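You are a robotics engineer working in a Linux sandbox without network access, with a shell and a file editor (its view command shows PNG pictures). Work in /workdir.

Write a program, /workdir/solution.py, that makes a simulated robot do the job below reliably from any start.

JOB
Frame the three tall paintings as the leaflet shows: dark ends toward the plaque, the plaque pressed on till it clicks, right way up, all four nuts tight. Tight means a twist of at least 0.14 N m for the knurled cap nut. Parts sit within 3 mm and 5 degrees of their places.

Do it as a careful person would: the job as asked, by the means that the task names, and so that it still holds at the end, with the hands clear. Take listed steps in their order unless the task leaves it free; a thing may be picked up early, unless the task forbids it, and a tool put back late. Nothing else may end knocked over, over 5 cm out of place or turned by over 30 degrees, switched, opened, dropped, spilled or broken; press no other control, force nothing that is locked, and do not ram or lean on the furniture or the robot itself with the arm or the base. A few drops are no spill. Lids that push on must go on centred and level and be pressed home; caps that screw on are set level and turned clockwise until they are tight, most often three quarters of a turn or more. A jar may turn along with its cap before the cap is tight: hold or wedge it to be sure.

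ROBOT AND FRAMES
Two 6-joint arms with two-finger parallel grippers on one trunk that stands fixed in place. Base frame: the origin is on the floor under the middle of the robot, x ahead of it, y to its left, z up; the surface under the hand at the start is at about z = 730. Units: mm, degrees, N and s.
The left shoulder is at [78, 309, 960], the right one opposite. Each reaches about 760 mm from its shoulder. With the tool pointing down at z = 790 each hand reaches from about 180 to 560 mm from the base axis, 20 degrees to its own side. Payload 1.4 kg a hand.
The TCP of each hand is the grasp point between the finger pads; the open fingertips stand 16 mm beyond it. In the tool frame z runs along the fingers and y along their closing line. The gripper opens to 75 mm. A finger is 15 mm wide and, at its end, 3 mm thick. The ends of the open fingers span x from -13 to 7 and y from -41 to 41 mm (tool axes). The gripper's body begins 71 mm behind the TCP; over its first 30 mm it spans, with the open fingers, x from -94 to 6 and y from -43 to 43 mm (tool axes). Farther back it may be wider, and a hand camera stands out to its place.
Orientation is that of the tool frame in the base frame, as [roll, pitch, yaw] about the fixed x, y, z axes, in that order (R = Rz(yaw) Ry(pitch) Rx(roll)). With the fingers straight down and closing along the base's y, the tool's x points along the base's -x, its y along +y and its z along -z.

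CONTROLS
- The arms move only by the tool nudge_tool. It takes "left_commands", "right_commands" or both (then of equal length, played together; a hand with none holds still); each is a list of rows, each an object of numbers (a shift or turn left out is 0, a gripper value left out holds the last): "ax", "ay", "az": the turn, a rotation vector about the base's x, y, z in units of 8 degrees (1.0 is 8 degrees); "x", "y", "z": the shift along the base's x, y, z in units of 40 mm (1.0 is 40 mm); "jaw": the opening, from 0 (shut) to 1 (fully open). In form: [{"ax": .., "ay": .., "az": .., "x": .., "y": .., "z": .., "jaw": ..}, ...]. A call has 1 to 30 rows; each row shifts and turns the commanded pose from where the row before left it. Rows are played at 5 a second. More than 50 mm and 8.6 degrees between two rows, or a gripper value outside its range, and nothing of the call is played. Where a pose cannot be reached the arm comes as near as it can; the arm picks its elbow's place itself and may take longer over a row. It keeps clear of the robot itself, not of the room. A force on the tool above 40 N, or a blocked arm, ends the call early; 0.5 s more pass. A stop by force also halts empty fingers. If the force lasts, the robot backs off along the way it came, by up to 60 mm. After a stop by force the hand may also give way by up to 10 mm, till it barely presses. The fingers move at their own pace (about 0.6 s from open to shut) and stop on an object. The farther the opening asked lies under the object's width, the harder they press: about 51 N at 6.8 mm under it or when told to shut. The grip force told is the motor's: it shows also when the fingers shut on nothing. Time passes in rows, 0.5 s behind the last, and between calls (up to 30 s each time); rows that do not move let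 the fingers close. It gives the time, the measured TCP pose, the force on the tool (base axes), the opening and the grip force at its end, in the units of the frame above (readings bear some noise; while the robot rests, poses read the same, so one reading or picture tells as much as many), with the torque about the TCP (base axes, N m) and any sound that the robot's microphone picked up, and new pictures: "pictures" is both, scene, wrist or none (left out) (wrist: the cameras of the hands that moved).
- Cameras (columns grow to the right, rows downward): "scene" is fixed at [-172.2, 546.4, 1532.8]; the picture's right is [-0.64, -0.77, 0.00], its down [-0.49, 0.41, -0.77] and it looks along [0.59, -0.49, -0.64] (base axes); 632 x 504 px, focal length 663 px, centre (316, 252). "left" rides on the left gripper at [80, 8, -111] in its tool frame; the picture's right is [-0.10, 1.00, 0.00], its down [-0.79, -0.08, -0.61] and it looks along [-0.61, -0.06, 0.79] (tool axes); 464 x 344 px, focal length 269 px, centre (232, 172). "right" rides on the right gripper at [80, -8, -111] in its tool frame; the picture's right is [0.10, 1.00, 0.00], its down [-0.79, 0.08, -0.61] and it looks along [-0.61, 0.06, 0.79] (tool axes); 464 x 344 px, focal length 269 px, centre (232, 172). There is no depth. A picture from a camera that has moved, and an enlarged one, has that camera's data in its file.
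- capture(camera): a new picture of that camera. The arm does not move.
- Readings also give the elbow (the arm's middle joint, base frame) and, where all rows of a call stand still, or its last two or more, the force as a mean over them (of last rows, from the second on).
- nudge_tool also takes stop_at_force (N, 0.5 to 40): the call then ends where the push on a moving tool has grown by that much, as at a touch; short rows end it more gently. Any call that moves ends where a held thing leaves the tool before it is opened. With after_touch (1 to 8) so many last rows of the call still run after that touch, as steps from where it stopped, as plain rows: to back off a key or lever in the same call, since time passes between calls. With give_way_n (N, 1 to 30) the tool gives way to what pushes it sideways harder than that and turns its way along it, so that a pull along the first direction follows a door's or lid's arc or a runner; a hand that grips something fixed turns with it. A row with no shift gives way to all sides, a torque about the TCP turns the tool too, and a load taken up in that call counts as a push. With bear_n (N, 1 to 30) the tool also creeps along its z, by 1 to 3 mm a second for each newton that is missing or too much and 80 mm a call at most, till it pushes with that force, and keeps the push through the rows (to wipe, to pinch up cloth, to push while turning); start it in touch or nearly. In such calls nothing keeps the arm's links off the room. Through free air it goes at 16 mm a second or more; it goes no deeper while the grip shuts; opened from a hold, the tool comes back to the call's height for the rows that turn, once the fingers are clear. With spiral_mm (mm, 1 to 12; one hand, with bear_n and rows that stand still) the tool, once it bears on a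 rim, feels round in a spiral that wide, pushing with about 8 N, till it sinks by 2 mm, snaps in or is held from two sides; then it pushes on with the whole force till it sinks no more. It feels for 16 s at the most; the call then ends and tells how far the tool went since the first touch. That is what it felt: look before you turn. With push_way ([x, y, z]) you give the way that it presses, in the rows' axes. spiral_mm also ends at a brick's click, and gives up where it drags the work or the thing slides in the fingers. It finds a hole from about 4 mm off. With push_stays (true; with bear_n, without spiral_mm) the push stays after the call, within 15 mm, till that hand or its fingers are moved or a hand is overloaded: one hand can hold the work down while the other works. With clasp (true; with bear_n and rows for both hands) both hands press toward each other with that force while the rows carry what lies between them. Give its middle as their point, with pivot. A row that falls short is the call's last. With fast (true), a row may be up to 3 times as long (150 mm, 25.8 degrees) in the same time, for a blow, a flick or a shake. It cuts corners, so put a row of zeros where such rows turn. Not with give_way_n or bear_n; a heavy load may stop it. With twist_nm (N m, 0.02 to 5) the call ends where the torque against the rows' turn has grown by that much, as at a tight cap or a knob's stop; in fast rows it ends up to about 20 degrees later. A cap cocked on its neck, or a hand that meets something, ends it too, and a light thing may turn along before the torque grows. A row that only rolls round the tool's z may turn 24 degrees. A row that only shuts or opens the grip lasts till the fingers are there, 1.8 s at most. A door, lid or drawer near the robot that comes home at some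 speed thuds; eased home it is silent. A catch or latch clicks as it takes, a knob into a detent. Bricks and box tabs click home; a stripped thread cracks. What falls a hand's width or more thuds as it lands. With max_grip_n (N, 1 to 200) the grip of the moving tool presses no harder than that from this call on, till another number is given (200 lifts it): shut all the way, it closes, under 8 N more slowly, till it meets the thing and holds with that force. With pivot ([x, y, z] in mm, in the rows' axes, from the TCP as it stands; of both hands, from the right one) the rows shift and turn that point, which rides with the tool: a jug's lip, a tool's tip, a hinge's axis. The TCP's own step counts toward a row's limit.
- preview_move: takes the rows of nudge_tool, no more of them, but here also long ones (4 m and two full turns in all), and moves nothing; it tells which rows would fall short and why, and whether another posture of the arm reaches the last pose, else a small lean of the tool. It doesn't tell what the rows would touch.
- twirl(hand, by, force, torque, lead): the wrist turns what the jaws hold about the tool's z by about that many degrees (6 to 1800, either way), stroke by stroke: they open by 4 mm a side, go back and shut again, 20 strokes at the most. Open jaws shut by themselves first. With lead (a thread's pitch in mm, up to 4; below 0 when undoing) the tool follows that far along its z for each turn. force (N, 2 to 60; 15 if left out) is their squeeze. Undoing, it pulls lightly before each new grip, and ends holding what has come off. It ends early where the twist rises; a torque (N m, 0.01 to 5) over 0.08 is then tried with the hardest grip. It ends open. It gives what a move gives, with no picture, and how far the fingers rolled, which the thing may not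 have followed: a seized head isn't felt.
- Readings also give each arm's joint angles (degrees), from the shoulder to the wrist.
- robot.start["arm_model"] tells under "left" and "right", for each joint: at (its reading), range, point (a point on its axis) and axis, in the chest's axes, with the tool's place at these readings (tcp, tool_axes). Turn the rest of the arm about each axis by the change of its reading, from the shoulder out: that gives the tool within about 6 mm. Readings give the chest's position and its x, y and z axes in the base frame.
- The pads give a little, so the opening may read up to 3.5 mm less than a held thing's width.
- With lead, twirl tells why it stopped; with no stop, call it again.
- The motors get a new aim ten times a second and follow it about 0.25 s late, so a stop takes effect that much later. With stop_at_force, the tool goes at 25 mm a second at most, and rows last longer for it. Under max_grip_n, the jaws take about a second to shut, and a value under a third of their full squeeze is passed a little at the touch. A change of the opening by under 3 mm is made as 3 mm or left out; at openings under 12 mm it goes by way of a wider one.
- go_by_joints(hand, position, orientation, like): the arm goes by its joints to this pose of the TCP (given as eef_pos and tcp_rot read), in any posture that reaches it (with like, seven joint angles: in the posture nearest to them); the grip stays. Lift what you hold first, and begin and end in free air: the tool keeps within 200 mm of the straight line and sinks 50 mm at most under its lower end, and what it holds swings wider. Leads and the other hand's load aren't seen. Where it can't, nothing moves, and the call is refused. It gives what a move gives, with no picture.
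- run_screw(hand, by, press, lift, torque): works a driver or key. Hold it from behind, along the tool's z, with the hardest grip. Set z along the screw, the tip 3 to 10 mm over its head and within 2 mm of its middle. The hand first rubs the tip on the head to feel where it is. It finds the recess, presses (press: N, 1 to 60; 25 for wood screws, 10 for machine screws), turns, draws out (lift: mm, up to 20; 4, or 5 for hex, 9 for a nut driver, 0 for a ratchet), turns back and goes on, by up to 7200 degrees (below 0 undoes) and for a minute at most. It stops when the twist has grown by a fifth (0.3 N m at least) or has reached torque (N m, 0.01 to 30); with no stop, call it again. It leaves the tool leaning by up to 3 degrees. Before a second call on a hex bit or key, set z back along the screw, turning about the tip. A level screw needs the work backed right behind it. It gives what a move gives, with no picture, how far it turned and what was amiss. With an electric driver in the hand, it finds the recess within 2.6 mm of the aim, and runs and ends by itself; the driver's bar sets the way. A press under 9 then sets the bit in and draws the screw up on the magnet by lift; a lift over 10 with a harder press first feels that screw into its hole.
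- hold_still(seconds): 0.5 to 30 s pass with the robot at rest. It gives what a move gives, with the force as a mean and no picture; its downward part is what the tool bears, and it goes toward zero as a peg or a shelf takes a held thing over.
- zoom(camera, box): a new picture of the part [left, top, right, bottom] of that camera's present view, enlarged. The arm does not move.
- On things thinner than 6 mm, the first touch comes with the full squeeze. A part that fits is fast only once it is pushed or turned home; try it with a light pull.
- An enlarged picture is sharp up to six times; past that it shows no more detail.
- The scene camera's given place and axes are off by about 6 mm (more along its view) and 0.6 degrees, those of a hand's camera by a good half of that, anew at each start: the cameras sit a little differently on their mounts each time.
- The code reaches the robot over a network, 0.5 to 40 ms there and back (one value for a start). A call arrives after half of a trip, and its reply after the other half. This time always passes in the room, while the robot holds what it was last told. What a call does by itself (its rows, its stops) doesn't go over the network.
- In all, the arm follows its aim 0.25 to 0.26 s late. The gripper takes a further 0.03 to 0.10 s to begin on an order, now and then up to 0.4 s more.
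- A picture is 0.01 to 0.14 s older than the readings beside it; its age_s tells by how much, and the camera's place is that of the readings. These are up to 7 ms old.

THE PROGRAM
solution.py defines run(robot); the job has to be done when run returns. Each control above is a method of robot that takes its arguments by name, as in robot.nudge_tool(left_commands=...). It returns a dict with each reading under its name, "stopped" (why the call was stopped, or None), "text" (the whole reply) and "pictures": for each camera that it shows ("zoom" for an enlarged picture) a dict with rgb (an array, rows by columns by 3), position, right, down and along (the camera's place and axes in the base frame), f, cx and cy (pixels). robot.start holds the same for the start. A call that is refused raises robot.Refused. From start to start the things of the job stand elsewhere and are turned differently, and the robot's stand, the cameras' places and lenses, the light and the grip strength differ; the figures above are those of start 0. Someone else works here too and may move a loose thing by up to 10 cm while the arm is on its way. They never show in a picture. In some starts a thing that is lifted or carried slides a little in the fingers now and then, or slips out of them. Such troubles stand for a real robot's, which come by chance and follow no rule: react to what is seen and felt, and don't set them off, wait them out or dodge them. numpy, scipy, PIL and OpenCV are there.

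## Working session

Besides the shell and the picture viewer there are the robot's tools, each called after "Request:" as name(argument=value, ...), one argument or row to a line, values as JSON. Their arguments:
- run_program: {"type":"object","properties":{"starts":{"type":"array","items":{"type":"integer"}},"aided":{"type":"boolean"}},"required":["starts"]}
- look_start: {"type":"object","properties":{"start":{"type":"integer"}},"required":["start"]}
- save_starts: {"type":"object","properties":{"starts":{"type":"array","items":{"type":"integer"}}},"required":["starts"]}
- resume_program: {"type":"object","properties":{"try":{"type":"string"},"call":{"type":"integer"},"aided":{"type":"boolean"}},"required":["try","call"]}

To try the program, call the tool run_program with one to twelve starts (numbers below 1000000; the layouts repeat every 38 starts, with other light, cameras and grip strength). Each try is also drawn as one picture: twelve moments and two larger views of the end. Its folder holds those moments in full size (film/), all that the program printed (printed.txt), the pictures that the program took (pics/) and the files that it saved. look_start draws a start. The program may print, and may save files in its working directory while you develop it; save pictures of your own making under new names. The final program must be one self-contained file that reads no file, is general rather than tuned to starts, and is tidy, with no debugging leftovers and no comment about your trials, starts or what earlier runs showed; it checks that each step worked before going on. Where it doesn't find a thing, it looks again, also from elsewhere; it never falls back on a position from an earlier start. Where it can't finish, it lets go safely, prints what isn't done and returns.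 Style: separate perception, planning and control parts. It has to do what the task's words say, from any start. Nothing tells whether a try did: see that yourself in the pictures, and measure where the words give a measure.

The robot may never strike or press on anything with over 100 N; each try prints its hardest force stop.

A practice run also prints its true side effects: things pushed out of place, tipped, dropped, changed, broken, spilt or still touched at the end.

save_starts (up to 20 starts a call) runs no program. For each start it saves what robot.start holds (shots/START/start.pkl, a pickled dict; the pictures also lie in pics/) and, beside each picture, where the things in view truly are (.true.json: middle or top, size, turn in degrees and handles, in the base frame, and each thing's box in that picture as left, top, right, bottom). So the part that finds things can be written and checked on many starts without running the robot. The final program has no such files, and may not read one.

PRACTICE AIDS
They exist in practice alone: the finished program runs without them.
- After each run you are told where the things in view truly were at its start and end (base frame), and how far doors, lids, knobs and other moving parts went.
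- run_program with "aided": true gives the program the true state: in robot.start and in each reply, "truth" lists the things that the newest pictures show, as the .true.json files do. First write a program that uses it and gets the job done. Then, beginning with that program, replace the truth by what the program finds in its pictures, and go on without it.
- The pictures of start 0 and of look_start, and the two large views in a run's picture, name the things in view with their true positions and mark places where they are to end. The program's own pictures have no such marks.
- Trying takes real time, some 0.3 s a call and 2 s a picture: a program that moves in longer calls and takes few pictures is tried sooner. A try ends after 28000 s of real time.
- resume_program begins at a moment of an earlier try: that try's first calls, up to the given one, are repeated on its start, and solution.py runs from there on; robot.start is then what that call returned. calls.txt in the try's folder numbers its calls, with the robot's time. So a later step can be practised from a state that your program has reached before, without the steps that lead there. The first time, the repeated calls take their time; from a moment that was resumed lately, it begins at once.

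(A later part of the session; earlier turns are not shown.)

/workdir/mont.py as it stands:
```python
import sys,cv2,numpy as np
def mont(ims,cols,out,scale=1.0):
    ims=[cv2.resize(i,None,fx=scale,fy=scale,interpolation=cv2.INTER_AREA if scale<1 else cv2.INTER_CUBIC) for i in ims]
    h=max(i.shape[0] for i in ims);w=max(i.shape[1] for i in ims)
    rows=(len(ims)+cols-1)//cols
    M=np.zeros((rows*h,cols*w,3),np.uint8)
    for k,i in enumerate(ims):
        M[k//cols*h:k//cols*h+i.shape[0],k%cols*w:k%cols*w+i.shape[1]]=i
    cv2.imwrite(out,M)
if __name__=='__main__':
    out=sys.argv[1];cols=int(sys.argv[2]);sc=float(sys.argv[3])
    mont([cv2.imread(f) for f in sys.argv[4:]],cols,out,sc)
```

```bash
cd /workdir; cat src/d_world.py src/e_find.py
```

```text
# ======================================================================
# Perception: one Kalman filter over the errors of both arms and the poses of all things
# ======================================================================

# A joint's error has four causes: a fixed offset, sag under the hand's weight, give under the motor's torque and a
# rest that is new at each pose. Usual values and spreads, in degrees:
JOINT_ERRORS = np.array([(0, 0.4, 0, 0, 0, 0), (0, 0, 0.15, 0.5, 0.1, 0),
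                         (-0.29, -0.07, -0.04, -0.1, -0.25, -0.14), (0, 0, 0, 0, 0, 0)])
JOINT_SPREAD = np.array([(1.2, 2, 2.8, 2.8, 2, 3), (0.01, 0.2, 0.25, 0.4, 0.3, 0.01),
                         (0.12, 0.04, 0.08, 0.07, 0.1, 0.07), (0.08, 0.07, 0.07, 0.1, 0.1, 0.1)])
STAND_TILT = {'left': (0.27, -0.7, 0), 'right': (-0.27, -0.7, 0)}
STAND_SPREAD = np.array([4.0, 3.0, 2.5, 0.25, 0.35, 0.01])
MOUNT_SPREAD = np.array([3.0, 3.0, 3.0, 0.3, 0.3, 0.3])


def least_match(kind):
    """The share of its edges that must be found to be sure of a thing. A nut mirrors what is around it."""
    return 0.33 if kind == 'nut' else 0.45


def match_of(tally):
    """The share of edge points that matched; None where hardly any showed."""
    return tally[0] / tally[1] if tally[1] >= 20 else None


def lever(F, T):
    """Takes a step of the pose F into the step of the pose T that is fixed to it."""
    G = np.eye(6)
    G[:3, 3:] = np.radians(np.cross(np.eye(3), T[:3, 3] - F[:3, 3]).T)
    return G


def both(R):
    return np.kron(np.eye(2), R)


class Frame:
    """A pose that hangs on a parent: a hand, the board or, for None, the room."""

    def __init__(self, parent, local, columns):
        self.parent, self.local, self.columns = parent, local, columns

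    def locate(self, n):
        F, G = self.parent.locate(n) if self.parent else (np.eye(4), np.zeros((6, n)))
        T = F @ self.local
        G = lever(F, T) @ G
        G[:, self.columns] += both(F[:3, :3])
        return T, G

    @property
    def T(self):
        return self.parent.T @ self.local if self.parent else self.local

    def correct(self, change):
        self.local = moved(self.local, change)


class Thing(Frame):
    def __init__(self, kind, local, columns):
        super().__init__(None, local, columns)
        self.kind = kind

    @property
    def shape(self):
        return SHAPES[self.kind]

    @property
    def middle(self):
        return apply(self.T, EZ * self.shape.size[2] / 2)

    def doubt(self, spread, about=None):
        """The covariance of a step of this spread in the thing's own frame, or in the frame about (in its parent's)."""
        about = self.local if about is None else about
        G = lever(about, self.local) @ both(about[:3, :3])
        return G @ np.diag(np.square(spread)) @ G.T

    def slack(self):
        """The covariance of a move that it may have made unseen: in the fingers, on the board or over the table."""
        spin = self.kind != 'nut'
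        if isinstance(self.parent, Tool):
            return self.doubt((2.5, 0.3, 2.5, 0.5, 5, 0.5 * spin), PAD)
        if self.parent:
            return self.doubt((1.5, 1.5, 4, 2, 2, spin))
        return self.doubt((4, 4, 0, 0, 0, 3 * spin), pose(self.middle))


class Tool:
    """Where a hand truly is, given its arm's joint readings and how far these lag behind the command."""

    def __init__(self, hand, stand, columns):
        self.hand, self.stand, self.columns = hand, stand, columns
        self.errors = JOINT_ERRORS.copy()
        self.joints, self.lag = np.zeros(6), np.zeros(6)

    def causes(self, q, lag):
        J = jacobian(self.hand, q)
        weight_at = forward(self.hand, q)[:3, :3] @ (-35, 0, -110)
        load = -(np.degrees(J[2]) + np.cross(J[3:].T, weight_at)[:, 2]) / 100
        return np.array([np.ones(6), load, np.clip(lag, -4, 4), np.ones(6)])

    def footing(self):
        return self.stand.T @ pose(-BASES[self.hand])

    def true_pose(self, q, lag):
        return self.footing() @ forward(self.hand, q + (self.errors * self.causes(q, lag)).sum(0))

    def rough_reading_for(self, T):
        return inverse(self.hand, inv(self.footing()) @ T) - self.errors[0]

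    def reading_for(self, T):
        """The joint readings at which the hand truly has the pose T."""
        q = self.rough_reading_for(T)
        return q - (self.errors * self.causes(q, np.zeros(6)))[1:].sum(0)

    def locate(self, n):
        F, G = self.stand.locate(n)
        T, causes = self.T, self.causes(self.joints, self.lag)
        J = jacobian(self.hand, self.angles)
        G = lever(F, T) @ G
        G[:, self.columns] = np.hstack([J * cause for cause in causes])
        return T, G

    @property
    def angles(self):
        return self.joints + (self.errors * self.causes(self.joints, self.lag)).sum(0)

    @property
    def T(self):
        return self.true_pose(self.joints, self.lag)

    def correct(self, change):
        self.errors += change.reshape(4, 6)


class World:
    def __init__(self):
        self.cov = np.zeros((0, 0))
        self.stands = {hand: Frame(None, pose(BASES[hand], rot(STAND_TILT[hand])), self.allot(STAND_SPREAD))
                       for hand in BASES}
        self.tools = {hand: Tool(hand, stand, self.allot(JOINT_SPREAD.ravel())) for hand, stand in self.stands.items()}
        self.cameras = {hand: Frame(tool, camera_in_tool(hand), self.allot(MOUNT_SPREAD))
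                        for hand, tool in self.tools.items()}
        self.things, self.fixtures, self.casts = [], {}, {}
        self.board = self.add('board', flat_pose(0, 0, 0), np.ones(6))

    def allot(self, spread):
        n = len(self.cov)
        self.cov = block_diag(self.cov, np.diag(np.square(spread)))
        return np.arange(n, len(self.cov))

    def forget(self, columns, cov):
        self.cov[columns], self.cov[:, columns] = 0, 0
        self.cov[np.ix_(columns, columns)] = cov

    def add(self, kind, T, spread):
        thing = Thing(kind, T, self.allot(spread))
        self.put(thing, None, T, spread)
        self.things.append(thing)
        return thing

    def loose_parts(self):
        return [thing for thing in self.things[1:] if thing.parent is None]

    def assembly(self):
        """The board and what has been fitted to it."""
        return [self.board] + [thing for thing in self.things if thing.parent is self.board]

    def put(self, thing, parent, local, spread, about=None):
        """Hangs thing on parent, with that doubt about its pose there."""
        thing.parent, thing.local = parent, local
        self.forget(thing.columns, thing.doubt(spread, about))

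    def loosen(self, thing, cov):
        self.cov[np.ix_(thing.columns, thing.columns)] += cov

    def bodies(self, but=None):
        return [(thing.shape, thing.T) for thing in self.things if thing is not but]

    def fit_mount(self, views):
        """Finds the camera's place on a hand from the open fingers, which alone stay sharp in the mean of its views."""
        hand, camera = views[0].hand, self.cameras[views[0].hand]
        mean = copy.copy(views[0])
        mean.rgb, mean.T = np.mean([view.rgb for view in views], axis=0), camera_in_tool(hand)
        mean.clear = np.ones_like(mean.clear)
        G = lever(mean.T, np.eye(4))
        fit = fit_edges([mean], open_hand_shape(hand), np.eye(4), G @ np.diag(MOUNT_SPREAD ** 2) @ G.T, [])
        if fit.match > 0.55:
            camera.local = inv(fit.T) @ mean.T
            G = np.linalg.inv(G)
            self.forget(camera.columns, G @ (fit.cov + np.diag([0.3, 0.15, 0.3, 0.1, 0.1, 0.1]) ** 2) @ G.T)
            for view in views:
                view.mask_hand(camera.local)

    def aim(self, view):
        tool = self.tools[view.hand]
        tool.errors[3] = 0
        view.T = tool.true_pose(view.joints, view.lag) @ self.cameras[view.hand].local
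        return view

    def enter(self, view):
        """Makes view the one that the next observations come from."""
        tool = self.tools[view.hand]
        tool.joints, tool.lag, tool.errors[3] = view.joints, view.lag, 0
        self.forget(tool.columns[18:], np.diag(JOINT_SPREAD[3] ** 2))
        self.cov[tool.columns[:6], tool.columns[:6]] += 0.01 ** 2

    def correct(self, change):
        self.cov = (self.cov + self.cov.T) / 2
        for part in [*self.stands.values(), *self.tools.values(), *self.cameras.values(), *self.things]:
            part.correct(change[part.columns])

    def constrain(self, thing, step, spread):
        """Takes in that a thing's middle truly lies a step from where it was thought to be, within spread."""
        T, G = thing.locate(len(self.cov))
        G = lever(T, pose(thing.middle)) @ G
        gain = self.cov @ G.T @ np.linalg.inv(G @ self.cov @ G.T + np.diag(np.square(spread)))
        self.cov = self.cov - gain @ G @ self.cov
        self.correct(gain @ step)

    def observe(self, view, thing, least=None, restless=False):
        """Fits thing, which may have moved if restless, in the entered view. A good match corrects the filter."""
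        n, least = len(self.cov), least or least_match(thing.kind)
        view.T, eye = self.cameras[view.hand].locate(n)
        T, G = thing.locate(n)
        G = G - lever(view.T, T) @ eye
        turn, ray = np.degrees(0.25 / thing.shape.size[0]), np.r_[thing.middle - view.T[:3, 3], 0, 0, 0]
        # Half a pixel's error in its outline makes a thing seem nearer or farther.
        ray *= np.linalg.norm(ray) / view.f / thing.shape.size[0]
        doubt = G @ self.cov @ G.T + np.diag(np.square([0.12, 0.12, 0.2, 2 * turn, 2 * turn, turn])) + np.outer(ray, ray)
        fit = fit_edges([view], thing.shape, T, doubt, self.bodies(thing))
        if restless and fit.match < 0.8 and fit.count >= 20:
            wider = doubt + G[:, thing.columns] @ thing.slack() @ G[:, thing.columns].T
            other = fit_edges([view], thing.shape, T, wider, self.bodies(thing))
            if other.match > max(fit.match + 0.05 + 5 / fit.count, least + 0.1) and other.count > 0.7 * fit.count:
                note('   jumped', thing.kind, fit.match, other.match, step_between(T, other.T))
                self.loosen(thing, thing.slack())
                fit, doubt = other, wider
        if fit.match >= least and fit.count >= 12:
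            gain = self.cov @ G.T @ np.linalg.inv(doubt)
            self.cov = self.cov - gain @ (doubt - fit.cov) @ gain.T
            self.correct(gain @ step_between(T, fit.T))
        return fit

    def absorb(self, views, things, **options):
        """Observes the things in all views. Returns for each thing how many of its edge points matched and showed."""
        present = [(tool, tool.joints, tool.lag) for tool in self.tools.values()]
        tallies, joints = np.zeros((len(things), 2)), None
        for view in views:
            if view.joints is not joints:
                self.enter(view)
            joints = view.joints
            for tally, thing in zip(tallies, things):
                fit = self.observe(view, thing, **options)
                tally += fit.match * fit.count, fit.count
        for tool, joints, lag in present:
            tool.joints, tool.lag = joints, lag
        return tallies


# ======================================================================
# Perception: finding things by colour and size on a map of the table
# ======================================================================

MAP_STEP = 2.0
MAP_X, MAP_Y = np.meshgrid(np.arange(170, 800, MAP_STEP), np.arange(-680, 680, MAP_STEP), indexing='ij')
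IN_REACH = np.hypot(MAP_X - 60, np.abs(MAP_Y) - 300) < 650

# Hue and its tolerance (degrees), least and most saturation, least texture; all on logarithms of the colours.
COLOURS = {'cleat': (59, 10, 0.25, 0.7, 0), 'orange painting': (60, 20, 0.15, 2, 0.04),
           'pink painting': (-30, 15, 0.15, 3, 0.03), 'blue painting': (-146, 20, 0.12, 2, 0.06),
           'dark end': (-98, 22, 0.08, 1, 0), 'rail': (37, 11, 0.17, 0.65, 0),
           'plaque': (75, 8, 0.55, 2, 0.06), 'nut': (77, 10, 0.3, 3, 0.25), 'rag': (85, 20, 0.5, 9, 0), 'mat': (-137, 15, 0.2, 0.6, 0),
           'green tray': (142, 22, 0.18, 0.6, 0), 'yellow tray': (66, 10, 0.25, 0.5, 0)}
RESTING_SPREAD = {'nut': (3, 3, 4, 3, 3, 0.1),
                  'long rail': (5, 3, 4, 7, 1.5, 2), 'short rail': (5, 3, 4, 7, 1.5, 2)}


def soft_step(x, width):
    return np.clip(0.5 + x / width, 0, 1)


def family(kind):
    return 'rail' if kind.endswith('rail') else kind


def found_spread(kind):
    """The doubt about the pose of a part that has just been found or let go."""
    return (1.5, 1.5, 1.5) + {'nut': (2, 2, 0.1), 'rail': (2, 0.5, 0.5)}.get(family(kind), (1, 0.7, 1))


class TableMap:
    """The views laid together, from above, on a level plane."""

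    def __init__(self, views, height, casts):
        points = np.dstack([MAP_X, MAP_Y, np.full_like(MAP_X, TABLE_Z + height)])
        total, weights = 0, 1e-9
        for view in views:
            logs = np.log(view.rgb + 8) - np.float32(casts.get(view.hand, 0))
            grey = logs.mean(2)
            texture = np.sqrt(np.maximum(cv2.blur(grey * grey, (7, 7)) - cv2.blur(grey, (7, 7)) ** 2, 0))
            ray = points - view.T[:3, 3]
            weight = view.shows(points) * (ray[..., 2] ** 2 / (ray ** 2).sum(2)) ** 6
            total = total + view.sample(view.project(points)[0], np.dstack([logs, texture])) * weight[..., None]
            weights = weights + weight
        red, green, blue, self.texture = np.moveaxis(total / weights[..., None], 2, 0)
        self.hue = np.degrees(np.arctan2(green - blue, red - green))
        self.saturation, self.light = np.hypot(green - blue, red - green), (red + green + blue) / 3
        self.seen = weights > 1e-4

    def likeness(self, name):
        if name == 'board':
            return self.seen * soft_step(0.25 - self.saturation, 0.1) * soft_step(4.9 - self.light, 0.3) * (1 - self.likeness('mat'))
        hue, tolerance, least, most, texture = COLOURS[name]
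        like = (soft_step(tolerance - np.abs(wrap(self.hue - hue)), tolerance / 2) * self.seen
                * soft_step(np.minimum(self.saturation - least, most - self.saturation), 0.1)
                * soft_step(self.texture - texture + 0.02, 0.04))
        if name == 'nut':
            rag = cv2.morphologyEx(np.uint8(self.likeness('rag') > 0.5), cv2.MORPH_OPEN, np.ones((16, 16)))
            return like * (1 - cv2.dilate(rag, np.ones((31, 31))))
        return np.maximum(like, self.likeness('dark end')) if name.endswith('painting') else like


def footprint(shape, T, grow=0.0):
    """The cells of the map that lie under a shape."""
    corners = apply(T, shape.corners() + grow * np.sign(shape.corners()) * (1, 1, 0))[:, :2]
    cells = ((corners - (MAP_X[0, 0], MAP_Y[0, 0])) / MAP_STEP)[:, ::-1].round().astype(np.int32)
    return cv2.fillConvexPoly(np.zeros(MAP_X.shape, np.uint8), cv2.convexHull(cells), 1) > 0


def best_rectangles(likeness, length, width, count):
    """Places (score, x, y, yaw) of rectangles that are full of the likeness and have none around them."""
    side = int(np.hypot(*likeness.shape)) + 1
    middle = np.array(likeness.shape[::-1]) / 2
    inner = (int(width / MAP_STEP) | 1, int(length / MAP_STEP) | 1)
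    outer = (inner[0] + 8, inner[1] + 8)
    best, yaws = np.zeros(likeness.shape, np.float32), np.zeros(likeness.shape)
    for yaw in np.arange(0, 180, np.clip(700 / length, 3, 10) if length != width else 180):
        M = cv2.getRotationMatrix2D(tuple(middle), -yaw, 1)
        M[:, 2] += side / 2 - middle
        turned = cv2.warpAffine(np.float32(likeness), M, (side, side))
        inside, whole = cv2.blur(turned, inner), cv2.blur(turned, outer)
        around = (whole * np.prod(outer) - inside * np.prod(inner)) / (np.prod(outer) - np.prod(inner))
        score = cv2.warpAffine(inside - around, M, likeness.shape[::-1], flags=cv2.INTER_LINEAR | cv2.WARP_INVERSE_MAP)
        yaws[score > best] = yaw
        best = np.maximum(best, score)
    found = []
    while len(found) < count and best.max() > 0.2:
        cell = np.unravel_index(best.argmax(), best.shape)
        found.append((float(best[cell]), MAP_X[cell], MAP_Y[cell], yaws[cell]))
        best[footprint(Shape((length, width, 1)), flat_pose(*found[-1][1:3], 0, yaws[cell]), 4)] = 0
    return found


def resting_poses(kind, x, y, yaw, ground):
    """The ways in which a thing may lie with its middle about over x, y: its pose, the spread of that, and how odd it is."""
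    size, heading = SHAPES[kind].size, rot(EZ * yaw)
    spread = np.array(RESTING_SPREAD.get(kind, (3, 3, 4, 0.7, 1, 3)), float)
    ways = [(heading, size[2], spread, 0)]
    if kind == 'nut':
        ways += [(rot(EZ * a) @ rot(EY * tilt), size[0], spread + (0, 0, 0, 9, 9, 0), 0.02)
                 for tilt in (30, 90) for a in range(0, 360, 45)] + [(rot(EY * 180), size[2], spread, 0.06)]
    elif family(kind) == 'rail':
        ways += [(heading @ rot(EX * roll), size[1], spread, 0.03) for roll in (90, -90)]
        ways += [(heading @ rot(EX * 180), size[2], spread, 0.1), (heading, size[2] + 16, spread + (0, 0, 2, 0, 4, 0), 0.08)]
    else:
        ways += [(heading @ rot(turn), size[2] + 12, (4, 4, 6, 7, 5, 4), 0.08)
                 for turn in ((0, 0, 0), (16, 0, 0), (-16, 0, 0), (0, 11, 0), (0, -11, 0))]
    return [(pose((x, y, TABLE_Z + ground + height / 2) - R[:, 2] * size[2] / 2, R), spread, oddness)
            for R, height, spread, oddness in ways]


def spread_about_middle(kind, T, spread):
    G = lever(pose(apply(T, EZ * SHAPES[kind].size[2] / 2)), T) @ both(T[:3, :3])
    return G @ np.diag(np.square(spread)) @ G.T


def best_views(views, shape, T, count):
    """The views that show most of a shape, and largest."""
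    def worth(view):
        return view.shows(apply(T, shape.points)).mean() / np.linalg.norm(view.T[:3, 3] - T[:3, 3])
    return [view for view in sorted(views, key=worth, reverse=True)[:count] if worth(view) > 0]


def dark_end_first(views, T):
    """A painting's pose, turned so that its dark end lies at its negative x."""
    patch = grid(range(34, 58, 4), range(-20, 21, 5), [16])
    votes = 0
    for view in views:
        ends = [apply(T, patch * (side, 1, 1)) for side in (-1, 1)]
        if min(view.shows(end).mean() for end in ends) > 0.3:
            low, high = (np.log(view.sample(view.project(end[view.shows(end)])[0][None]).max(2) + 8).mean() for end in ends)
            votes += high - low
    return T if votes >= 0 else T @ flat_pose(0, 0, 0, 180)


def reading_way(view, plaque):
    """Positive where the plaque's title reads along its x, negative where against it: the gap between its words tells."""
    T = fit_edges([view], plaque.shape, plaque.T, plaque.doubt((1, 1, 1, 0.5, 0.5, 1)), []).T
    xs, ys = np.arange(-28, 28, 0.25), np.arange(-1.5, 1.6, 0.5)
    uv = view.project(apply(T, grid(xs, ys, [14])))[0].reshape(len(xs), len(ys), 2)
    light = np.log(view.sample(uv).max(2) + 8)
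    ink = (cv2.morphologyEx(light, cv2.MORPH_CLOSE, np.ones((21, 1), np.uint8)) - light).mean(1)
    first, last = xs[ink >= 0.4 * np.percentile(ink, 95)][[0, -1]]
    if last - first < 44:
        return 0.0
    before, after = (ink[np.abs((xs - first) / (last - first) - share) < 0.035].mean() for share in (0.33, 0.67))
    return (before - after) / (before + after + 0.02)


def agreement(views, kind, T, others):
    """How well a part at about T matches the views, which may disagree a little among themselves."""
    cov = spread_about_middle(kind, T, (0.7, 0.7, 0.7) + (1.5, 1.5, 0.1) if kind == 'nut' else (0.7, 0.7, 0.7, 0.5, 0.3, 0.3))
    fits = [fit_edges([view], SHAPES[kind], T, cov, others) for view in views]
    return sum(fit.match * fit.count for fit in fits) / max(sum(fit.count for fit in fits), 20)


def identify(views, kind, place, others, ground):
    """The way of lying, at a place on the map, that agrees best with the views: its match and its pose."""
    ways = resting_poses(kind, *place, ground)
    chosen = best_views(views, SHAPES[kind], ways[0][0], 4)
    fits = [(fit_edges(chosen, SHAPES[kind], T, spread_about_middle(kind, T, spread), others), oddness) for T, spread, oddness in ways]
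    fits.sort(key=lambda way: way[1] - way[0].match)
    match, T = max(((agreement(chosen, kind, fit.T, others) - oddness, fit.T) for fit, oddness in fits[:4]), key=lambda way: way[0])
    return match, dark_end_first(views, T) if kind.endswith('painting') else T


def find_parts(world, views, wanted, area=True, grounds=(TRAY_TOP / 2,)):
    """Adds to the world those of the wanted kinds that lie in that area of the map, on something about so high."""
    wanted = list(wanted)
    for name in ('pink painting', 'orange painting', 'blue painting', 'cleat', 'rail', 'plaque', 'nut'):
        kinds, options, found = sorted({kind for kind in wanted if family(kind) == name}), [], []
        for ground in grounds if kinds else ():
            height = ground + 4 + 0.7 * SHAPES[kinds[0]].size[2] - 3 * (name == 'nut')
            likeness = TableMap([world.aim(view) for view in views], height, world.casts).likeness(name) * (area & IN_REACH)
            if ground > TRAY_TOP:
                likeness *= np.any([footprint(thing.shape, thing.T, 15) for thing in world.things if thing.kind != 'nut'], axis=0)
            for thing in world.things[1:]:
                if thing.middle[2] > TABLE_Z + ground or family(thing.kind) == name:
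                    likeness[footprint(thing.shape, thing.T, 1)] = 0
            for kind in kinds:
                length, width = SHAPES[kind].size[:2]
                for score, *place in best_rectangles(likeness, length, width, sum(k in kinds for k in wanted) + 2):
                    match, T = identify(views, kind, place, world.bodies(), ground + 1)
                    options += [(score + 2 * match + length / 400, kind, T, likeness)] * (match > least_match(kind))
        free = np.ones(MAP_X.shape)
        for _, kind, T, likeness in sorted(options, key=lambda option: -option[0]):
            cells = footprint(SHAPES[kind], T, -2)
            if kind in wanted and (likeness * free)[cells].mean() > 0.25:
                wanted.remove(kind)
                found.append(world.add(kind, T, found_spread(kind)))
                free[cells] = 0
        world.absorb(views, found)


def find_fixtures(world, views):
    """Finds the mat and the trays by their colours. The leaflet stands at the far end of the mat."""
    table = TableMap([world.aim(view) for view in views], TRAY_TOP, world.casts)
    covered = np.any([footprint(thing.shape, thing.T, 8) for thing in world.things], axis=0)
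    for name, height in (('mat', 0), ('green tray', TRAY_TOP), ('yellow tray', TRAY_TOP)):
        cells = cv2.morphologyEx(np.uint8((table.likeness(name) > 0.5) & ~covered), cv2.MORPH_OPEN, np.ones((3, 3)))
        count, labels = cv2.connectedComponents(cv2.dilate(cells, np.ones((21, 21), np.uint8)))
        if count < 2:
            return False
        cells = (cells > 0) & (labels == np.bincount(labels[cells > 0]).argmax())
        (x, y), size, yaw = cv2.minAreaRect(np.float32(np.c_[MAP_X[cells], MAP_Y[cells]]))
        world.fixtures[name] = block_shape((*np.subtract(size, height), height + 1), 1000), flat_pose(x, y, TABLE_Z - 1, yaw)
    shape, T = world.fixtures['mat']
    near = pose((apply(T, shape.corners())[:, 0].min(), T[1, 3], TABLE_Z))
    world.fixtures['leaflet'] = block_shape((100, 560, 400), 1000), near @ pose((400, 0, -10), rot(EY * 12))
    return True


def feel_ground(world, thing):
    """Where a part lies wholly on a tray or wholly on the table, takes in that it lies level and at that height."""
    T, points = thing.T, apply(thing.T, thing.shape.points)
    trays = [body for name, body in world.fixtures.items() if name.endswith('tray')]
    beyond = np.min([(np.abs(apply(inv(at), points)) - shape.size / 2)[:, :2].max(1) for shape, at in trays], axis=0)
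    k = np.abs(T[2, :3]).argmax()
    ground = TABLE_Z + TRAY_TOP * (beyond.max() < 0)
    step = np.r_[0, 0, ground + thing.shape.size[k] / 2 - thing.middle[2], np.degrees(np.cross(T[:3, k] * np.sign(T[2, k]), EZ))]
    if (beyond.max() < 0 or beyond.min() > 4) and abs(step[2]) < 4 and np.linalg.norm(step[3:]) < (7 if thing.kind == 'nut' else 3):
        world.constrain(thing, step, (999, 999, 0.4, 0.3, 0.3, 999))
        note('   ground', thing.kind, step[2:5])


def colour_cast(views, board):
    """The colour that a camera gives to the grey board, as logarithms about their mean."""
    points = apply(board.T, grid(range(-100, 101, 10), range(-45, 90, 10), [BOARD_TOP]))
    logs = np.log(np.concatenate([view.sample(view.project(points)[0][None])[0][view.shows(points)] for view in views]) + 8)
    return np.median(logs - logs.mean(1)[:, None], axis=0) if len(logs) else np.zeros(3)


def fit_board(world, views, T):
    """Puts the board near T and calibrates the arms on it. Returns how well it matches the views."""
    world.put(world.board, None, T, (12, 12, 0.15, 0.05, 0.05, 5))
    views = best_views([world.aim(view) for view in views], world.board.shape, T, 12)
    return match_of(world.absorb(views, world.assembly(), least=0.5).sum(0)) or 0


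def find_board(world, views):
    """Finds the board, with whatever sits on it. Returns whether it was found."""
    table = TableMap([world.aim(view) for view in views], BOARD_TOP, world.casts)
    names = {family(thing.kind) for thing in world.assembly()}
    likeness, trials = np.max([table.likeness(name) for name in names], axis=0), [(0, None)]
    for _, x, y, yaw in best_rectangles(likeness, *world.board.shape.size[:2], 2):
        for turn in (0, 180, 90, 270):
            T = flat_pose(x, y, TABLE_Z, yaw + turn)
            if len(names) == 1 or abs(wrap(yaw + turn - yaw_of(world.board.T))) < 60:
                trials.append((fit_board(copy.deepcopy(world), views, T), T))
        if max(match for match, _ in trials) > 0.6:
            break
    match, T = max(trials, key=lambda trial: trial[0])
    return match > 0.55 and fit_board(world, views, T) > 0.55
```

```bash
cd /workdir; cat src/b_shapes.py | sed -n 1,215p; cat src/c_track.py
```

```text
# ======================================================================
# Shapes of the parts. Each part's origin is the middle of its underside, x along its length.
# ======================================================================


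class Shape:
    """Convex solids, which hide what lies behind them, and the edges that show in a picture."""

    def __init__(self, size):
        self.size = np.array(size, float)
        self.normals, self.offsets = np.zeros((0, 8, 3)), np.zeros((0, 8))
        self.points, self.tangents = np.zeros((0, 3)), np.zeros((0, 3))
        self.turned, self.domes = [], []

    def solid(self, normals, offsets):
        order = np.arange(8) % len(offsets)
        self.normals = np.concatenate([self.normals, [np.asarray(normals, float)[order]]])
        self.offsets = np.concatenate([self.offsets, [np.asarray(offsets, float)[order]]])

    def box(self, low, high):
        self.solid(np.r_[np.eye(3), -np.eye(3)], np.r_[high, -np.array(low)])

    def line(self, a, b, spacing):
        a, b = np.array(a, float), np.array(b, float)
        n = max(1, round(np.linalg.norm(b - a) / spacing))
        self.points = np.r_[self.points, a + np.outer((np.arange(n) + 0.5) / n, b - a)]
        self.tangents = np.r_[self.tangents, np.tile(unit(b - a), (n, 1))]

    def loop(self, corners, spacing):
        for a, b in zip(corners, np.roll(corners, -1, axis=0)):
            self.line(a, b, spacing)

    def ring(self, x, y, z, radius, n=10):
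        a = np.arange(n) * 2 * np.pi / n
        self.points = np.r_[self.points, np.c_[x + radius * np.cos(a), y + radius * np.sin(a), np.full(n, z)]]
        self.tangents = np.r_[self.tangents, np.c_[-np.sin(a), np.cos(a), np.zeros(n)]]

    def prism(self, outline, width, spacing):
        """Edges of an outline in x and z that is drawn out along y."""
        for y in (-width / 2, width / 2):
            self.loop([(x, y, z) for x, z in outline], spacing)
        for x, z in outline:
            self.line((x, -width / 2, z), (x, width / 2, z), min(spacing, 4))

    def block(self, length, width, height, spacing):
        self.box((-length / 2, -width / 2, 0), (length / 2, width / 2, height))
        self.prism([(-length / 2, 0), (length / 2, 0), (length / 2, height), (-length / 2, height)], width, spacing)

    def post(self, x, y, low, high, radius, levels=0):
        """An upright cylinder; its two sides show at so many levels."""
        a = np.arange(6) * np.pi / 3
        normals = np.r_[np.c_[np.cos(a), np.sin(a), np.zeros(6)], [EZ, -EZ]]
        self.solid(normals, np.r_[normals[:6] @ (x, y, 0) + 0.87 * radius, high, -low])
        self.turned += [(x, y, low + (high - low) * (i + 0.5) / levels, radius) for i in range(levels)]

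    def dome(self, z, radius, height):
        self.domes.append((EZ * z, np.array([radius, radius, height])))
        for share in (0.45, 0.7, 0.9):
            self.post(0, 0, z - 1, z + share * height, radius * np.sqrt(1 - share ** 2))

    def edges(self, eye):
        """Edge points and their directions as seen from eye (in the shape's frame), hidden ones included."""
        points, tangents = [self.points], [self.tangents]
        x, y, z, radius = np.reshape(self.turned, (-1, 4)).T
        c = radius / np.maximum(np.hypot(eye[0] - x, eye[1] - y), 1e-6)
        for side in (-1, 1):
            a = np.arctan2(eye[1] - y, eye[0] - x) + side * np.arccos(np.minimum(c, 1))
            points.append(np.c_[x + radius * np.cos(a), y + radius * np.sin(a), z][c < 1])
            tangents.append(np.tile(EZ, (len(points[-1]), 1)))
        for centre, radii in self.domes:
            u = unit(np.cross(eye - centre, EZ) + 1e-9)
            v = np.cross(u, unit((eye - centre) / radii))
            a = np.linspace(0.25, np.pi - 0.25, 12)[:, None]
            points.append(centre + radii * (u * np.cos(a) + v * np.sin(a)))
            tangents.append(radii / radii[0] * (v * np.cos(a) - u * np.sin(a)))
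        return np.concatenate(points), np.concatenate(tangents)

    def hides(self, points, eye, grow=-0.25):
        """Which points (in the shape's frame) have one of the solids between them and eye."""
        normals = self.normals.reshape(-1, 3)
        gap = (self.offsets.ravel() + grow - points @ normals.T).reshape(len(points), -1, 8)
        rate = ((eye - points) @ normals.T).reshape(gap.shape)
        rate[np.abs(rate) < 1e-9] = 1e-9
        t = gap / rate
        enter = np.where(rate < 0, t, 0).max(axis=2)
        leave = np.where(rate > 0, t, 1).min(axis=2)
        return (np.maximum(enter, 0) < leave).any(axis=1)

    def distance(self, points):
        """How far the nearest of the points (in the shape's frame) lies outside the solids, at least."""
        beyond = points @ self.normals.reshape(-1, 3).T - self.offsets.ravel()
        return beyond.reshape(len(points), -1, 8).max(axis=2).min()

    def corners(self):
        return grid((-0.5, 0.5), (-0.5, 0.5), (0, 1)) * self.size


TABLE_Z, TRAY_TOP, BOARD_TOP, PAINTING_TOP = 730.0, 8.0, 10.0, 33.0
COLUMNS, PEG_ROWS, PEG_TOP = (-64, 0, 64), (-25, 45), 20.0
PLAQUE_Y, PIN_TOP = -66.0, 17.0
STUD_X, STUD_Y, STUD_TOP = 110.0, 90.0, 44.0
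NUT_SEAT, THREAD_LENGTH, PITCH = 34.8, 5.6, 1.0


def board_shape():
    shape = Shape((238, 198, BOARD_TOP))
    shape.box((-119, -99, 0), (119, 99, BOARD_TOP))
    shape.prism([(-119, 2), (119, 2), (119, BOARD_TOP), (-119, BOARD_TOP)], 198, 6)
    for x, y in itertools.product(COLUMNS, PEG_ROWS):
        shape.post(x, y, BOARD_TOP, PEG_TOP - 1, 3.0, 3)
        shape.ring(x, y, PEG_TOP - 0.5, 2.6, 8)
    for x, y in itertools.product((-STUD_X, STUD_X), (-STUD_Y, STUD_Y)):
        shape.post(x, y, BOARD_TOP, STUD_TOP - 10, 2.75, 6)
        shape.post(x, y, STUD_TOP - 10, STUD_TOP - 1, 2.75, 6)
        shape.ring(x, y, STUD_TOP - 0.5, 2.4, 10)
    for x in (-20, 20):
        shape.post(x, PLAQUE_Y, BOARD_TOP, PIN_TOP - 1.5, 2.4, 2)
    for a, b in ((28.3, 5.6), (29.7, 7.0)):
        shape.loop([(x, PLAQUE_Y + y, BOARD_TOP) for x, y in ((-a, -b), (a, -b), (a, b), (-a, b))], 6)
    return shape


def block_shape(size, spacing, holes=()):
    shape = Shape(size)
    shape.block(*size, spacing)
    for x in holes:
        shape.ring(x, 0, size[2], 3.45, 12)
    return shape


def plaque_shape():
    """What shows of the plaque's top is its bright face, inside the bevel."""
    shape = block_shape((60, 16, 14), 3)
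    top = shape.points[:, 2] == 14
    shape.points[top, :2] = np.clip(shape.points[top, :2], (-29.15, -7.15), (29.15, 7.15))
    return shape


def rail_shape(length, tabs_low):
    shape = Shape((length, 18, 24))
    end, lap = length / 2, length / 2 - 18.5
    full, cut = (0, 24) if tabs_low else (24, 0)
    shape.box((-lap, -9, 0), (lap, 9, 24))
    shape.box((-end, -9, min(full, 12)), (end, 9, max(full, 12)))
    half = [(end, full), (end, 12), (lap, 12), (lap, cut)]
    shape.prism(half + [(-x, z) for x, z in half[::-1]], 18, 5)
    for x in (9 - end, end - 9):
        shape.ring(x, 0, max(full, 12), 3.85, 12)
        shape.ring(x, 0, min(full, 12), 3.85, 12)
    return shape


def nut_shape():
    shape = Shape((19, 19, 16))
    shape.post(0, 0, 0, 11, 9.4, 5)
    shape.dome(11, 8.7, 5)
    shape.ring(0, 0, 0.1, 9.4, 24)
    shape.ring(0, 0, 0.2, 3.2, 12)
    shape.ring(0, 0, 10.9, 9.4, 24)
    return shape


PAINTING = block_shape((120, 50, 16), 4)
SHAPES = {'board': board_shape(), 'cleat': block_shape((106, 36, 14), 4, (-35, 35)),
          'orange painting': PAINTING, 'pink painting': PAINTING, 'blue painting': PAINTING,
          'plaque': plaque_shape(), 'long rail': rail_shape(238, True),
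          'short rail': rail_shape(198, False), 'nut': nut_shape()}

# The hand, in its tool frame. A finger's sections: height over the tip, back edge, outer and inner face.
FINGER_TIP, FINGER_FRONT, FULL_OPENING = 16.0, 6.0, 75.0
FINGER_SECTIONS = np.array([(0, -8.5, 3.2, 0.5), (28, -36.5, 8.2, 1.2), (50, -58.5, 17.5, 2.2), (68, -94.0, 24.0, 2.2),
                            (88, -94.0, 26.0, 2.2)])
PAD = pose((-2, 0, 10))
PALM = grid((-94, 6), (-45, 45), (-64, -101))
HAND_BULK = np.r_[grid(np.linspace(-94, 6, 9), np.linspace(-43, 43, 8), [-71]),
                  grid(np.linspace(-94, 6, 9), (-50, 50), (-101, -150)),
                  grid((66, 78, 90, 102), (-20, -7, 7, 20), (-100, -134)), [(-44, 0, -240)]]


def finger_sections(opening):
    """For each of the two fingers, the corners of its sections."""
    return np.array([[[(x, side * (opening / 2 + y), FINGER_TIP - up) for x in (back, FINGER_FRONT) for y in faces]
                      for up, back, *faces in FINGER_SECTIONS] for side in (-1, 1)])


@functools.lru_cache(maxsize=64)
def finger_points(opening):
    """Points all over the two fingers."""
    points = []
    for up in (0, 3, 6, 10, 14, 19, 25, 32, 40, 50, 60, 68):
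        back, thick = (np.interp(up, FINGER_SECTIONS[:, 0], FINGER_SECTIONS[:, k]) for k in (1, 2))
        across = np.array([-thick, 0, opening, opening + thick]) - opening / 2
        points.append(grid(np.linspace(back, FINGER_FRONT, 4 + up // 6), across, [FINGER_TIP - up]))
    return np.concatenate(points)


def open_hand_shape(hand):
    """The outline of the open hand as its own camera sees it."""
    shape = Shape((100, 120, 90))
    shape.box((-94, -43, -101), (-90, 43, -95))
    outline = [(6, 59.8, -45.5), (6, 45.7, -11.5), (6, 40.7, 15.8), (6, 38.0, 15.8), (-8.5, 38.4, 15.8), (-48.5, 41.2, -23.5)]
    for side in (-1, 1):
        corners = np.array(outline) * (1, side, 1)
        for a, b in zip(corners, corners[1:]):
            shape.line(a, b, 2)
    side = 1 if hand == 'left' else -1
    shape.line((6, 5 * side, -64), (6, 22 * side, -64), 2)
    return shape


def camera_in_tool(hand):
    side = 1 if hand == 'left' else -1
    R = rot(EZ * 5.6 * side) @ rot(EY * -37.7) @ rot(EZ * 90)
    return pose(rot(EZ * 5.6 * side) @ (80.8, -0.4 * side, -110.7), R)


# ======================================================================
# Perception: fitting a shape's edges to pictures
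# ======================================================================


class View:
    """A wrist picture with the arm's state when it was taken. World.aim gives it its camera pose, T."""

    def __init__(self, hand, picture, joints, lag, opening, mount):
        self.hand, self.joints, self.lag, self.opening = hand, joints, lag, opening
        self.rgb = np.asarray(picture['rgb'], np.float32)
        self.f, self.centre = picture['f'], np.array([picture['cx'], picture['cy']]) - 0.5
        self.size = np.array(self.rgb.shape[1::-1])
        self.mask_hand(mount)

    def mask_hand(self, mount):
        """Marks what the hand hides, given the camera's pose on it."""
        self.T, self.clear = mount, np.ones(self.rgb.shape[:2], np.uint8)
        fingers = finger_sections(self.opening)
        for piece in [PALM] + [finger[k:k + 2].reshape(-1, 3) for finger in fingers for k in range(len(finger) - 1)]:
            cv2.fillConvexPoly(self.clear, cv2.convexHull(self.project(piece)[0].round().astype(np.int32)), 0)
        self.clear = cv2.erode(self.clear, np.ones((int(self.f / 70) | 1,) * 2))

    def project(self, points):
        c = (points - self.T[:3, 3]) @ self.T[:3, :3]
        return self.centre + self.f * c[..., :2] / np.maximum(c[..., 2:], 1.0), c[..., 2]

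    def shows(self, points):
        """Which points lie inside the picture and not behind the hand."""
        uv, depth = self.project(points)
        inside = ((uv >= 3) & (uv <= self.size - 4)).all(axis=-1) & (depth > 30)
        pixel = np.clip(uv, 0, self.size - 1).round().astype(int)
        return inside & (self.clear[pixel[..., 1], pixel[..., 0]] > 0)

    def sample(self, uv, image=None):
        uv = np.asarray(uv, np.float32)
        return cv2.remap(self.rgb if image is None else image, uv[..., 0], uv[..., 1], cv2.INTER_LINEAR,
                         borderMode=cv2.BORDER_REPLICATE)


def edge_candidates(view, uv, normal, reach, keep=4):
    """Offsets (pixels along normal) and strengths of the colour edges near the points uv."""
    steps = np.arange(-reach - 2, reach + 3)
    line = uv[:, None] + steps[:, None] * normal[:, None]
    tangent = (normal @ [[0, 1], [-1, 0]])[:, None]
    strips = [view.sample(line + k * tangent) for k in (-2, -1, 0, 1, 2)]
    profile = sum(strips) / 5
    across = np.linalg.norm(profile[:, 2:] - profile[:, :-2], axis=2) / 2
    along = np.linalg.norm(strips[4] + strips[3] - strips[1] - strips[0], axis=2)[:, 2:-2] / 6
    before, here, after = across[:, :-2], across[:, 1:-1], across[:, 2:]
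    floor = 2.0 + 0.035 * np.linalg.norm(profile, axis=2)[:, 2:-2]
    strength = np.where((here > before) & (here >= after), here ** 2 / (here ** 2 + floor ** 2 + 6 * along ** 2), 0)
    offset = steps[2:-2] + 0.5 * (before - after) / np.minimum(before - 2 * here + after, -1e-6)
    best = np.argsort(-strength, axis=1)[:, :keep]
    return np.take_along_axis(offset, best, 1), np.take_along_axis(strength, best, 1)


def unhidden(view, points, bodies):
    """Which points the view shows past the bodies, a list of (shape, pose)."""
    shown = view.shows(points)
    for shape, T in bodies:
        if shown.any():
            back = inv(T)
            shown[shown] = ~shape.hides(apply(back, points[shown]), apply(back, view.T[:3, 3]))
    return shown


def visible_edges(view, shape, T, others):
    """Pixels and picture normals of the shape's edge points, and how far a step of T moves them along these."""
    points, tangents = shape.edges(apply(inv(T), view.T[:3, 3]))
    points, tangents = apply(T, points), tangents @ T[:3, :3].T
    uv, depth = view.project(points)
    run = view.project(points + 0.1 * tangents)[0] - uv
    length = np.linalg.norm(run, axis=1)
    keep = unhidden(view, points, [(shape, T)] + others) & (length * depth > 0.02 * view.f)
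    normal = (run[keep] / length[keep, None]) @ [[0, -1], [1, 0]]
    slope = np.c_[normal, -(normal * (uv[keep] - view.centre)).sum(1) / view.f]
    gradient = slope * (view.f / depth[keep, None]) @ view.T[:3, :3].T
    return uv[keep], normal, np.c_[gradient, np.radians(np.cross(points[keep] - T[:3, 3], gradient))]


def settle(J, offset, strength, steps, pull, info, widths):
    """Moves each trial step towards the nearest agreement with the edges, through ever narrower tolerances."""
    outer = (J[:, :, None] * J[:, None]).reshape(len(J), 36)
    for width in widths:
        miss = offset[None] - (steps @ J.T)[:, :, None]
        share = strength * np.exp(-0.5 * (miss / width) ** 2)
        total = share.sum(2)
        weight = 0.5 / (total + 0.15) / width ** 2
        H = ((total * weight) @ outer).reshape(-1, 6, 6) + info
        b = ((share * miss).sum(2) * weight) @ J - (steps + pull) @ info
        steps = steps + np.linalg.solve(H, b[..., None])[..., 0]
    miss = offset[None] - (steps @ J.T)[:, :, None]
    return steps, (strength * np.exp(-0.5 * (miss / widths[-1]) ** 2)).max(2), H


class Fit(NamedTuple):
    T: np.ndarray
    cov: np.ndarray
    match: float
    count: int


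def fit_edges(views, shape, start, cov, others):
    """The pose near start, within about cov, at which the shape's edges lie on those in the views."""
    info, T = np.linalg.inv(cov), start
    for stage in range(3):
        edges = [(view, *visible_edges(view, shape, T, others)) for view in views]
        edges = [e for e in edges if len(e[1]) >= 6]
        if not edges:
            return Fit(start, cov, 0.0, 0)
        J = np.concatenate([e[3] for e in edges])
        doubt = np.sqrt(((J @ cov) * J).sum(1).max()) if stage == 0 else 0.0
        reach = int(np.clip(2.5 * doubt, 5, 45))
        found = [edge_candidates(view, uv, normal, reach, 4 if reach < 20 else 6) for view, uv, normal, _ in edges]
        offset, strength = (np.concatenate(part) for part in zip(*found))
        steps, widths = np.zeros((1, 6)), (1.5, 1, 1)
        if doubt > 1:
            trials = np.random.default_rng(0).multivariate_normal(np.zeros(6), cov, int(min(8 * doubt, 100)))
            steps, widths = np.r_[steps, trials], np.geomspace(np.clip(doubt / 2, 1.5, 6), 1.3, 8)
            few = slice(None, None, len(J) // 250 + 1)
            J, offset, strength = J[few], offset[few], strength[few]
        pull = step_between(start, T)
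        steps, match, H = settle(J, offset, strength, steps, pull, info, widths)
        best = (match.sum(1) - 0.5 * (((steps + pull) @ info) * (steps + pull)).sum(1)).argmax()
        T = moved(T, steps[best])
    return Fit(T, np.linalg.inv(H[best]), float(match[best].mean()), len(J))
```

```bash
cd /workdir; cat nn.sh mp.py pv.py; grep -v steer runs/030_start9/notes.txt | cut -c1-200 | grep -v "align\|follow\|sink\|land \|near\|over " | tail -50; ls runs/030_start9
```

```text
n () 
{ 
    grep -v -E 'steer|zoom' runs/$1/notes.txt | awk -F'[][]' -v a=$2 -v b=$3 '$2>=a && $2<=b' | cut -c1-${4:-140}
}
# map of checkpoints: mp.py run/ck ...
import sys,cv2,numpy as np
exec(open('/workdir/solution.py').read())
from mont import mont
def draw(W,tag,extra=()):
    im=np.full((MAP_X.shape+(3,)),255,np.uint8)
    for n,c in (('mat',(160,200,255)),('green tray',(160,220,160)),('yellow tray',(240,230,160)),('leaflet',(200,200,200))):im[footprint(*W.fixtures[n])]=c
    G=working_pose(W);im[footprint(W.board.shape,G)]=(170,170,170);im[footprint(W.board.shape,W.board.T)]=(90,90,90)
    for t in W.things[1:]:im[footprint(t.shape,t.T)]=(255,0,0) if tilt_of(t.T)>10 else (140,70,0)
    for sh,T in extra: im[footprint(sh,T)]=(0,0,255)
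    im=im[::-1,::-1].copy();cv2.putText(im,tag,(5,18),0,.6,(0,0,0),2);return im
if __name__=='__main__':
    mont([draw(restore('runs/'+a+'.pkl').world,a) for a in sys.argv[1:]],2,'v/a.png',1)
import sys,pickle,cv2,numpy as np,os
from mont import mont
run=sys.argv[1];L=pickle.load(open(f'/workdir/runs/{run}/log.pkl','rb'));ims=[]
O=pickle.load(open(f'/workdir/runs/{run}/over.pkl','rb')) if os.path.exists(f'/workdir/runs/{run}/over.pkl') else {}
crop=os.environ.get('CROP');crop=eval(crop) if crop else None;Z=float(os.environ.get('Z',1))
for a in sys.argv[2:]:
    n=int(a.rstrip('o'))
    while not L[n][2].get('pictures'):n-=1
    for c,p in L[n][2]['pictures'].items():
        im=cv2.imdecode(np.frombuffer(p['png'],np.uint8),1)[...,::-1].copy();im=(255*(im/255.)**.75).astype(np.uint8)
        im=cv2.resize(im,None,fx=Z,fy=Z,interpolation=cv2.INTER_CUBIC)
        if a.endswith('o'):
            for k,uv in enumerate(O.get(n) or []):
                for u in uv: cv2.circle(im,tuple(((u+.5)*Z-.5).round().astype(int)),1 if Z>1.9 else 0,[(0,255,0),(0,255,255),(255,0,255),(255,255,0)][k%4],-1)
        if crop: im=im[int(crop[1]*Z):int(crop[3]*Z),int(crop[0]*Z):int(crop[2]*Z)].copy()
        cv2.putText(im,str(n),(5,18),0,.6,(0,255,255),2);ims.append(im)
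mont(ims,min(int(os.environ.get('N',3)),len(ims)),'/workdir/v/a.png',1.0)
[126] ===== cleat right True 0.73 50.0 -8 [ 468.09 -136.42  740.01] 0.01
[144] lifted 0.85 0.83  [-0.35 -0.75 -1.03  0.19]
[160] shaken 0.83 0.67 [ 0.01  0.4   0.49  1.09 -0.43 -0.13] [-0.4  -0.68 -1.    0.17]
[171] seated? 0.77 [-0.28 -0.09 -0.04 -0.35 -0.11 -0.18]
[171] CHECKPOINT cleat t 223.1 cpu 33.98
[175] examine cleat [ 394.31 -404.4   744.73] 0.29 1 0.73 0.76 1.03 [ 396.84 -404.77  735.68]
[175]    ground cleat [2.57 2.15 0.69]
[175] ===== cleat right True 0.73 50.0 -8 [ 403.99 -134.02  740.06] 0.02
[191] lifted 0.82 0.8  [ 0.31  1.21 -1.25  0.02]
[206] shaken 0.83 0.78 [ 0.33  0.51  3.03  1.   -0.6  -0.27] [ 0.32  1.13 -1.34  0.05]
[217] seated? 0.86 [-0.16  0.06 -0.1  -0.03 -0.11 -0.19]
[217] CHECKPOINT cleat t 277.2 cpu 36.2
[310] found cleat [ 394.52 -271.51  744.45] 0.25 True
[319] examine cleat [ 394.66 -271.74  744.41] 0.22 1 0.89 0.89 0.13 [ 395.41 -271.24  736.95]
[319]    ground cleat [ 0.59  0.05 -0.22]
[319] SETBACK no cleat can be taken
[327] examine cleat [ 394.72 -271.79  744.66] 0.08 1 0.8 0.81 7.56 [ 396.17 -269.83  734.8 ]
[327]    ground cleat [ 0.34  0.02 -0.08]
[327] SETBACK no cleat can be taken
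[335] examine cleat [ 394.79 -271.81  744.72] 0.04 1 0.82 0.84 0.13 [ 395.43 -271.73  737.14]
[335]    ground cleat [ 0.28  0.   -0.04]
[335] SETBACK no cleat can be taken
[343] examine cleat [ 394.84 -271.82  744.76] 0.03 1 0.81 0.81 0.12 [ 395.95 -271.65  736.75]
[343]    ground cleat [ 0.24 -0.01 -0.02]
[343] SETBACK no cleat can be taken
[351] examine cleat [ 394.96 -271.77  744.78] 0.02 1 0.82 0.84 0.05 [ 395.73 -271.59  737.  ]
[351]    ground cleat [ 0.22 -0.02 -0.01]
[351] SETBACK no cleat can be taken
[359] examine cleat [ 394.98 -271.8   744.8 ] 0.02 1 0.76 0.73 0.18 [ 396.1  -272.04  736.62]
[359]    ground cleat [ 0.2  -0.02  0.  ]
[359] SETBACK no cleat can be taken
[367] examine cleat [ 395.01 -271.78  744.82] 0.02 1 0.82 0.82 0.07 [ 395.59 -271.68  737.14]
[367]    ground cleat [ 0.18 -0.02  0.  ]
[367] SETBACK no cleat can be taken
[375] examine cleat [ 395.01 -271.87  744.83] 0.02 1 0.75 0.72 0.1 [ 395.89 -272.03  736.74]
[375]    ground cleat [ 0.17 -0.02  0.01]
[375] SETBACK no cleat can be taken
[383] examine cleat [ 395.04 -271.79  744.84] 0.02 1 0.84 0.86 0.02 [ 395.85 -271.43  737.14]
[383]    ground cleat [ 0.87  0.08 -0.03]
[383] SETBACK no cleat can be taken
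[391] examine cleat [ 395.3  -271.64  744.81] 0.02 1 0.79 0.79 3.03 [ 397.55 -270.68  734.69]
[391]    ground cleat [ 0.19 -0.02  0.  ]
[391] SETBACK no cleat can be taken
[399] examine cleat [ 395.26 -271.66  744.86] 0.02 1 0.79 0.77 0.15 [ 395.77 -271.67  737.24]
[399]    ground cleat [ 0.14 -0.02  0.01]
[399] SETBACK no cleat can be taken
[407] seated? 0.8 [-0.5  -0.06  0.17 -0.09 -0.03  0.05]
[412]    jumped cleat 0.66 0.86 [-0.16  0.15 -0.85  0.03  0.01 -0.21]
[412] seated? 0.83 [-0.43  0.11  0.17  0.21 -0.12  0.09]
[415] GAVE UP ['cleat', 'orange painting', 'pink painting', 'blue painting', 'plaque', 'long rail', 'long rail', 'short rail', 'short rail', 'nut', 'nut', 'nut', 'nut']
calls.txt
ck_122.pkl
ck_171.pkl
ck_217.pkl
ck_97.pkl
film
film.png
log.pkl
notes.txt
over.pkl
pics
printed.txt
solution.py
```

```bash
cd /workdir; python3 mp.py 030_start9/ck_97 030_start9/ck_217 030_start14/ck_97 030_start0/ck_422 2>&1 | tail -3; ls runs/030_start14; head -12 runs/030_start9/notes.txt | cut -c1-160
```

```text
calls.txt
ck_315.pkl
ck_377.pkl
ck_440.pkl
ck_503.pkl
ck_545.pkl
ck_595.pkl
ck_675.pkl
ck_97.pkl
film
film.png
log.pkl
notes.txt
over.pkl
pics
printed.txt
solution.py
[97]    ground pink painting [ 2.74  0.88 -0.67]
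[97]    ground blue painting [ 2.53  0.4  -0.61]
[97]    ground cleat [ 1.48 -0.08 -0.42]
[97]    ground cleat [ 0.11  0.21 -0.31]
[97]    ground long rail [ 0.88  0.39 -0.76]
[97]    ground short rail [ 0.32 -0.7  -0.65]
[97]    ground long rail [-0.11 -0.15 -0.55]
[97]    ground nut [ 1.64 -0.32 -1.93]
[97]    ground nut [-0.11 -1.91 -2.37]
[97]    ground nut [-0.18  0.05 -0.84]
[97] stock True 15
[97] CHECKPOINT stock t 101.7 cpu 31.31
```

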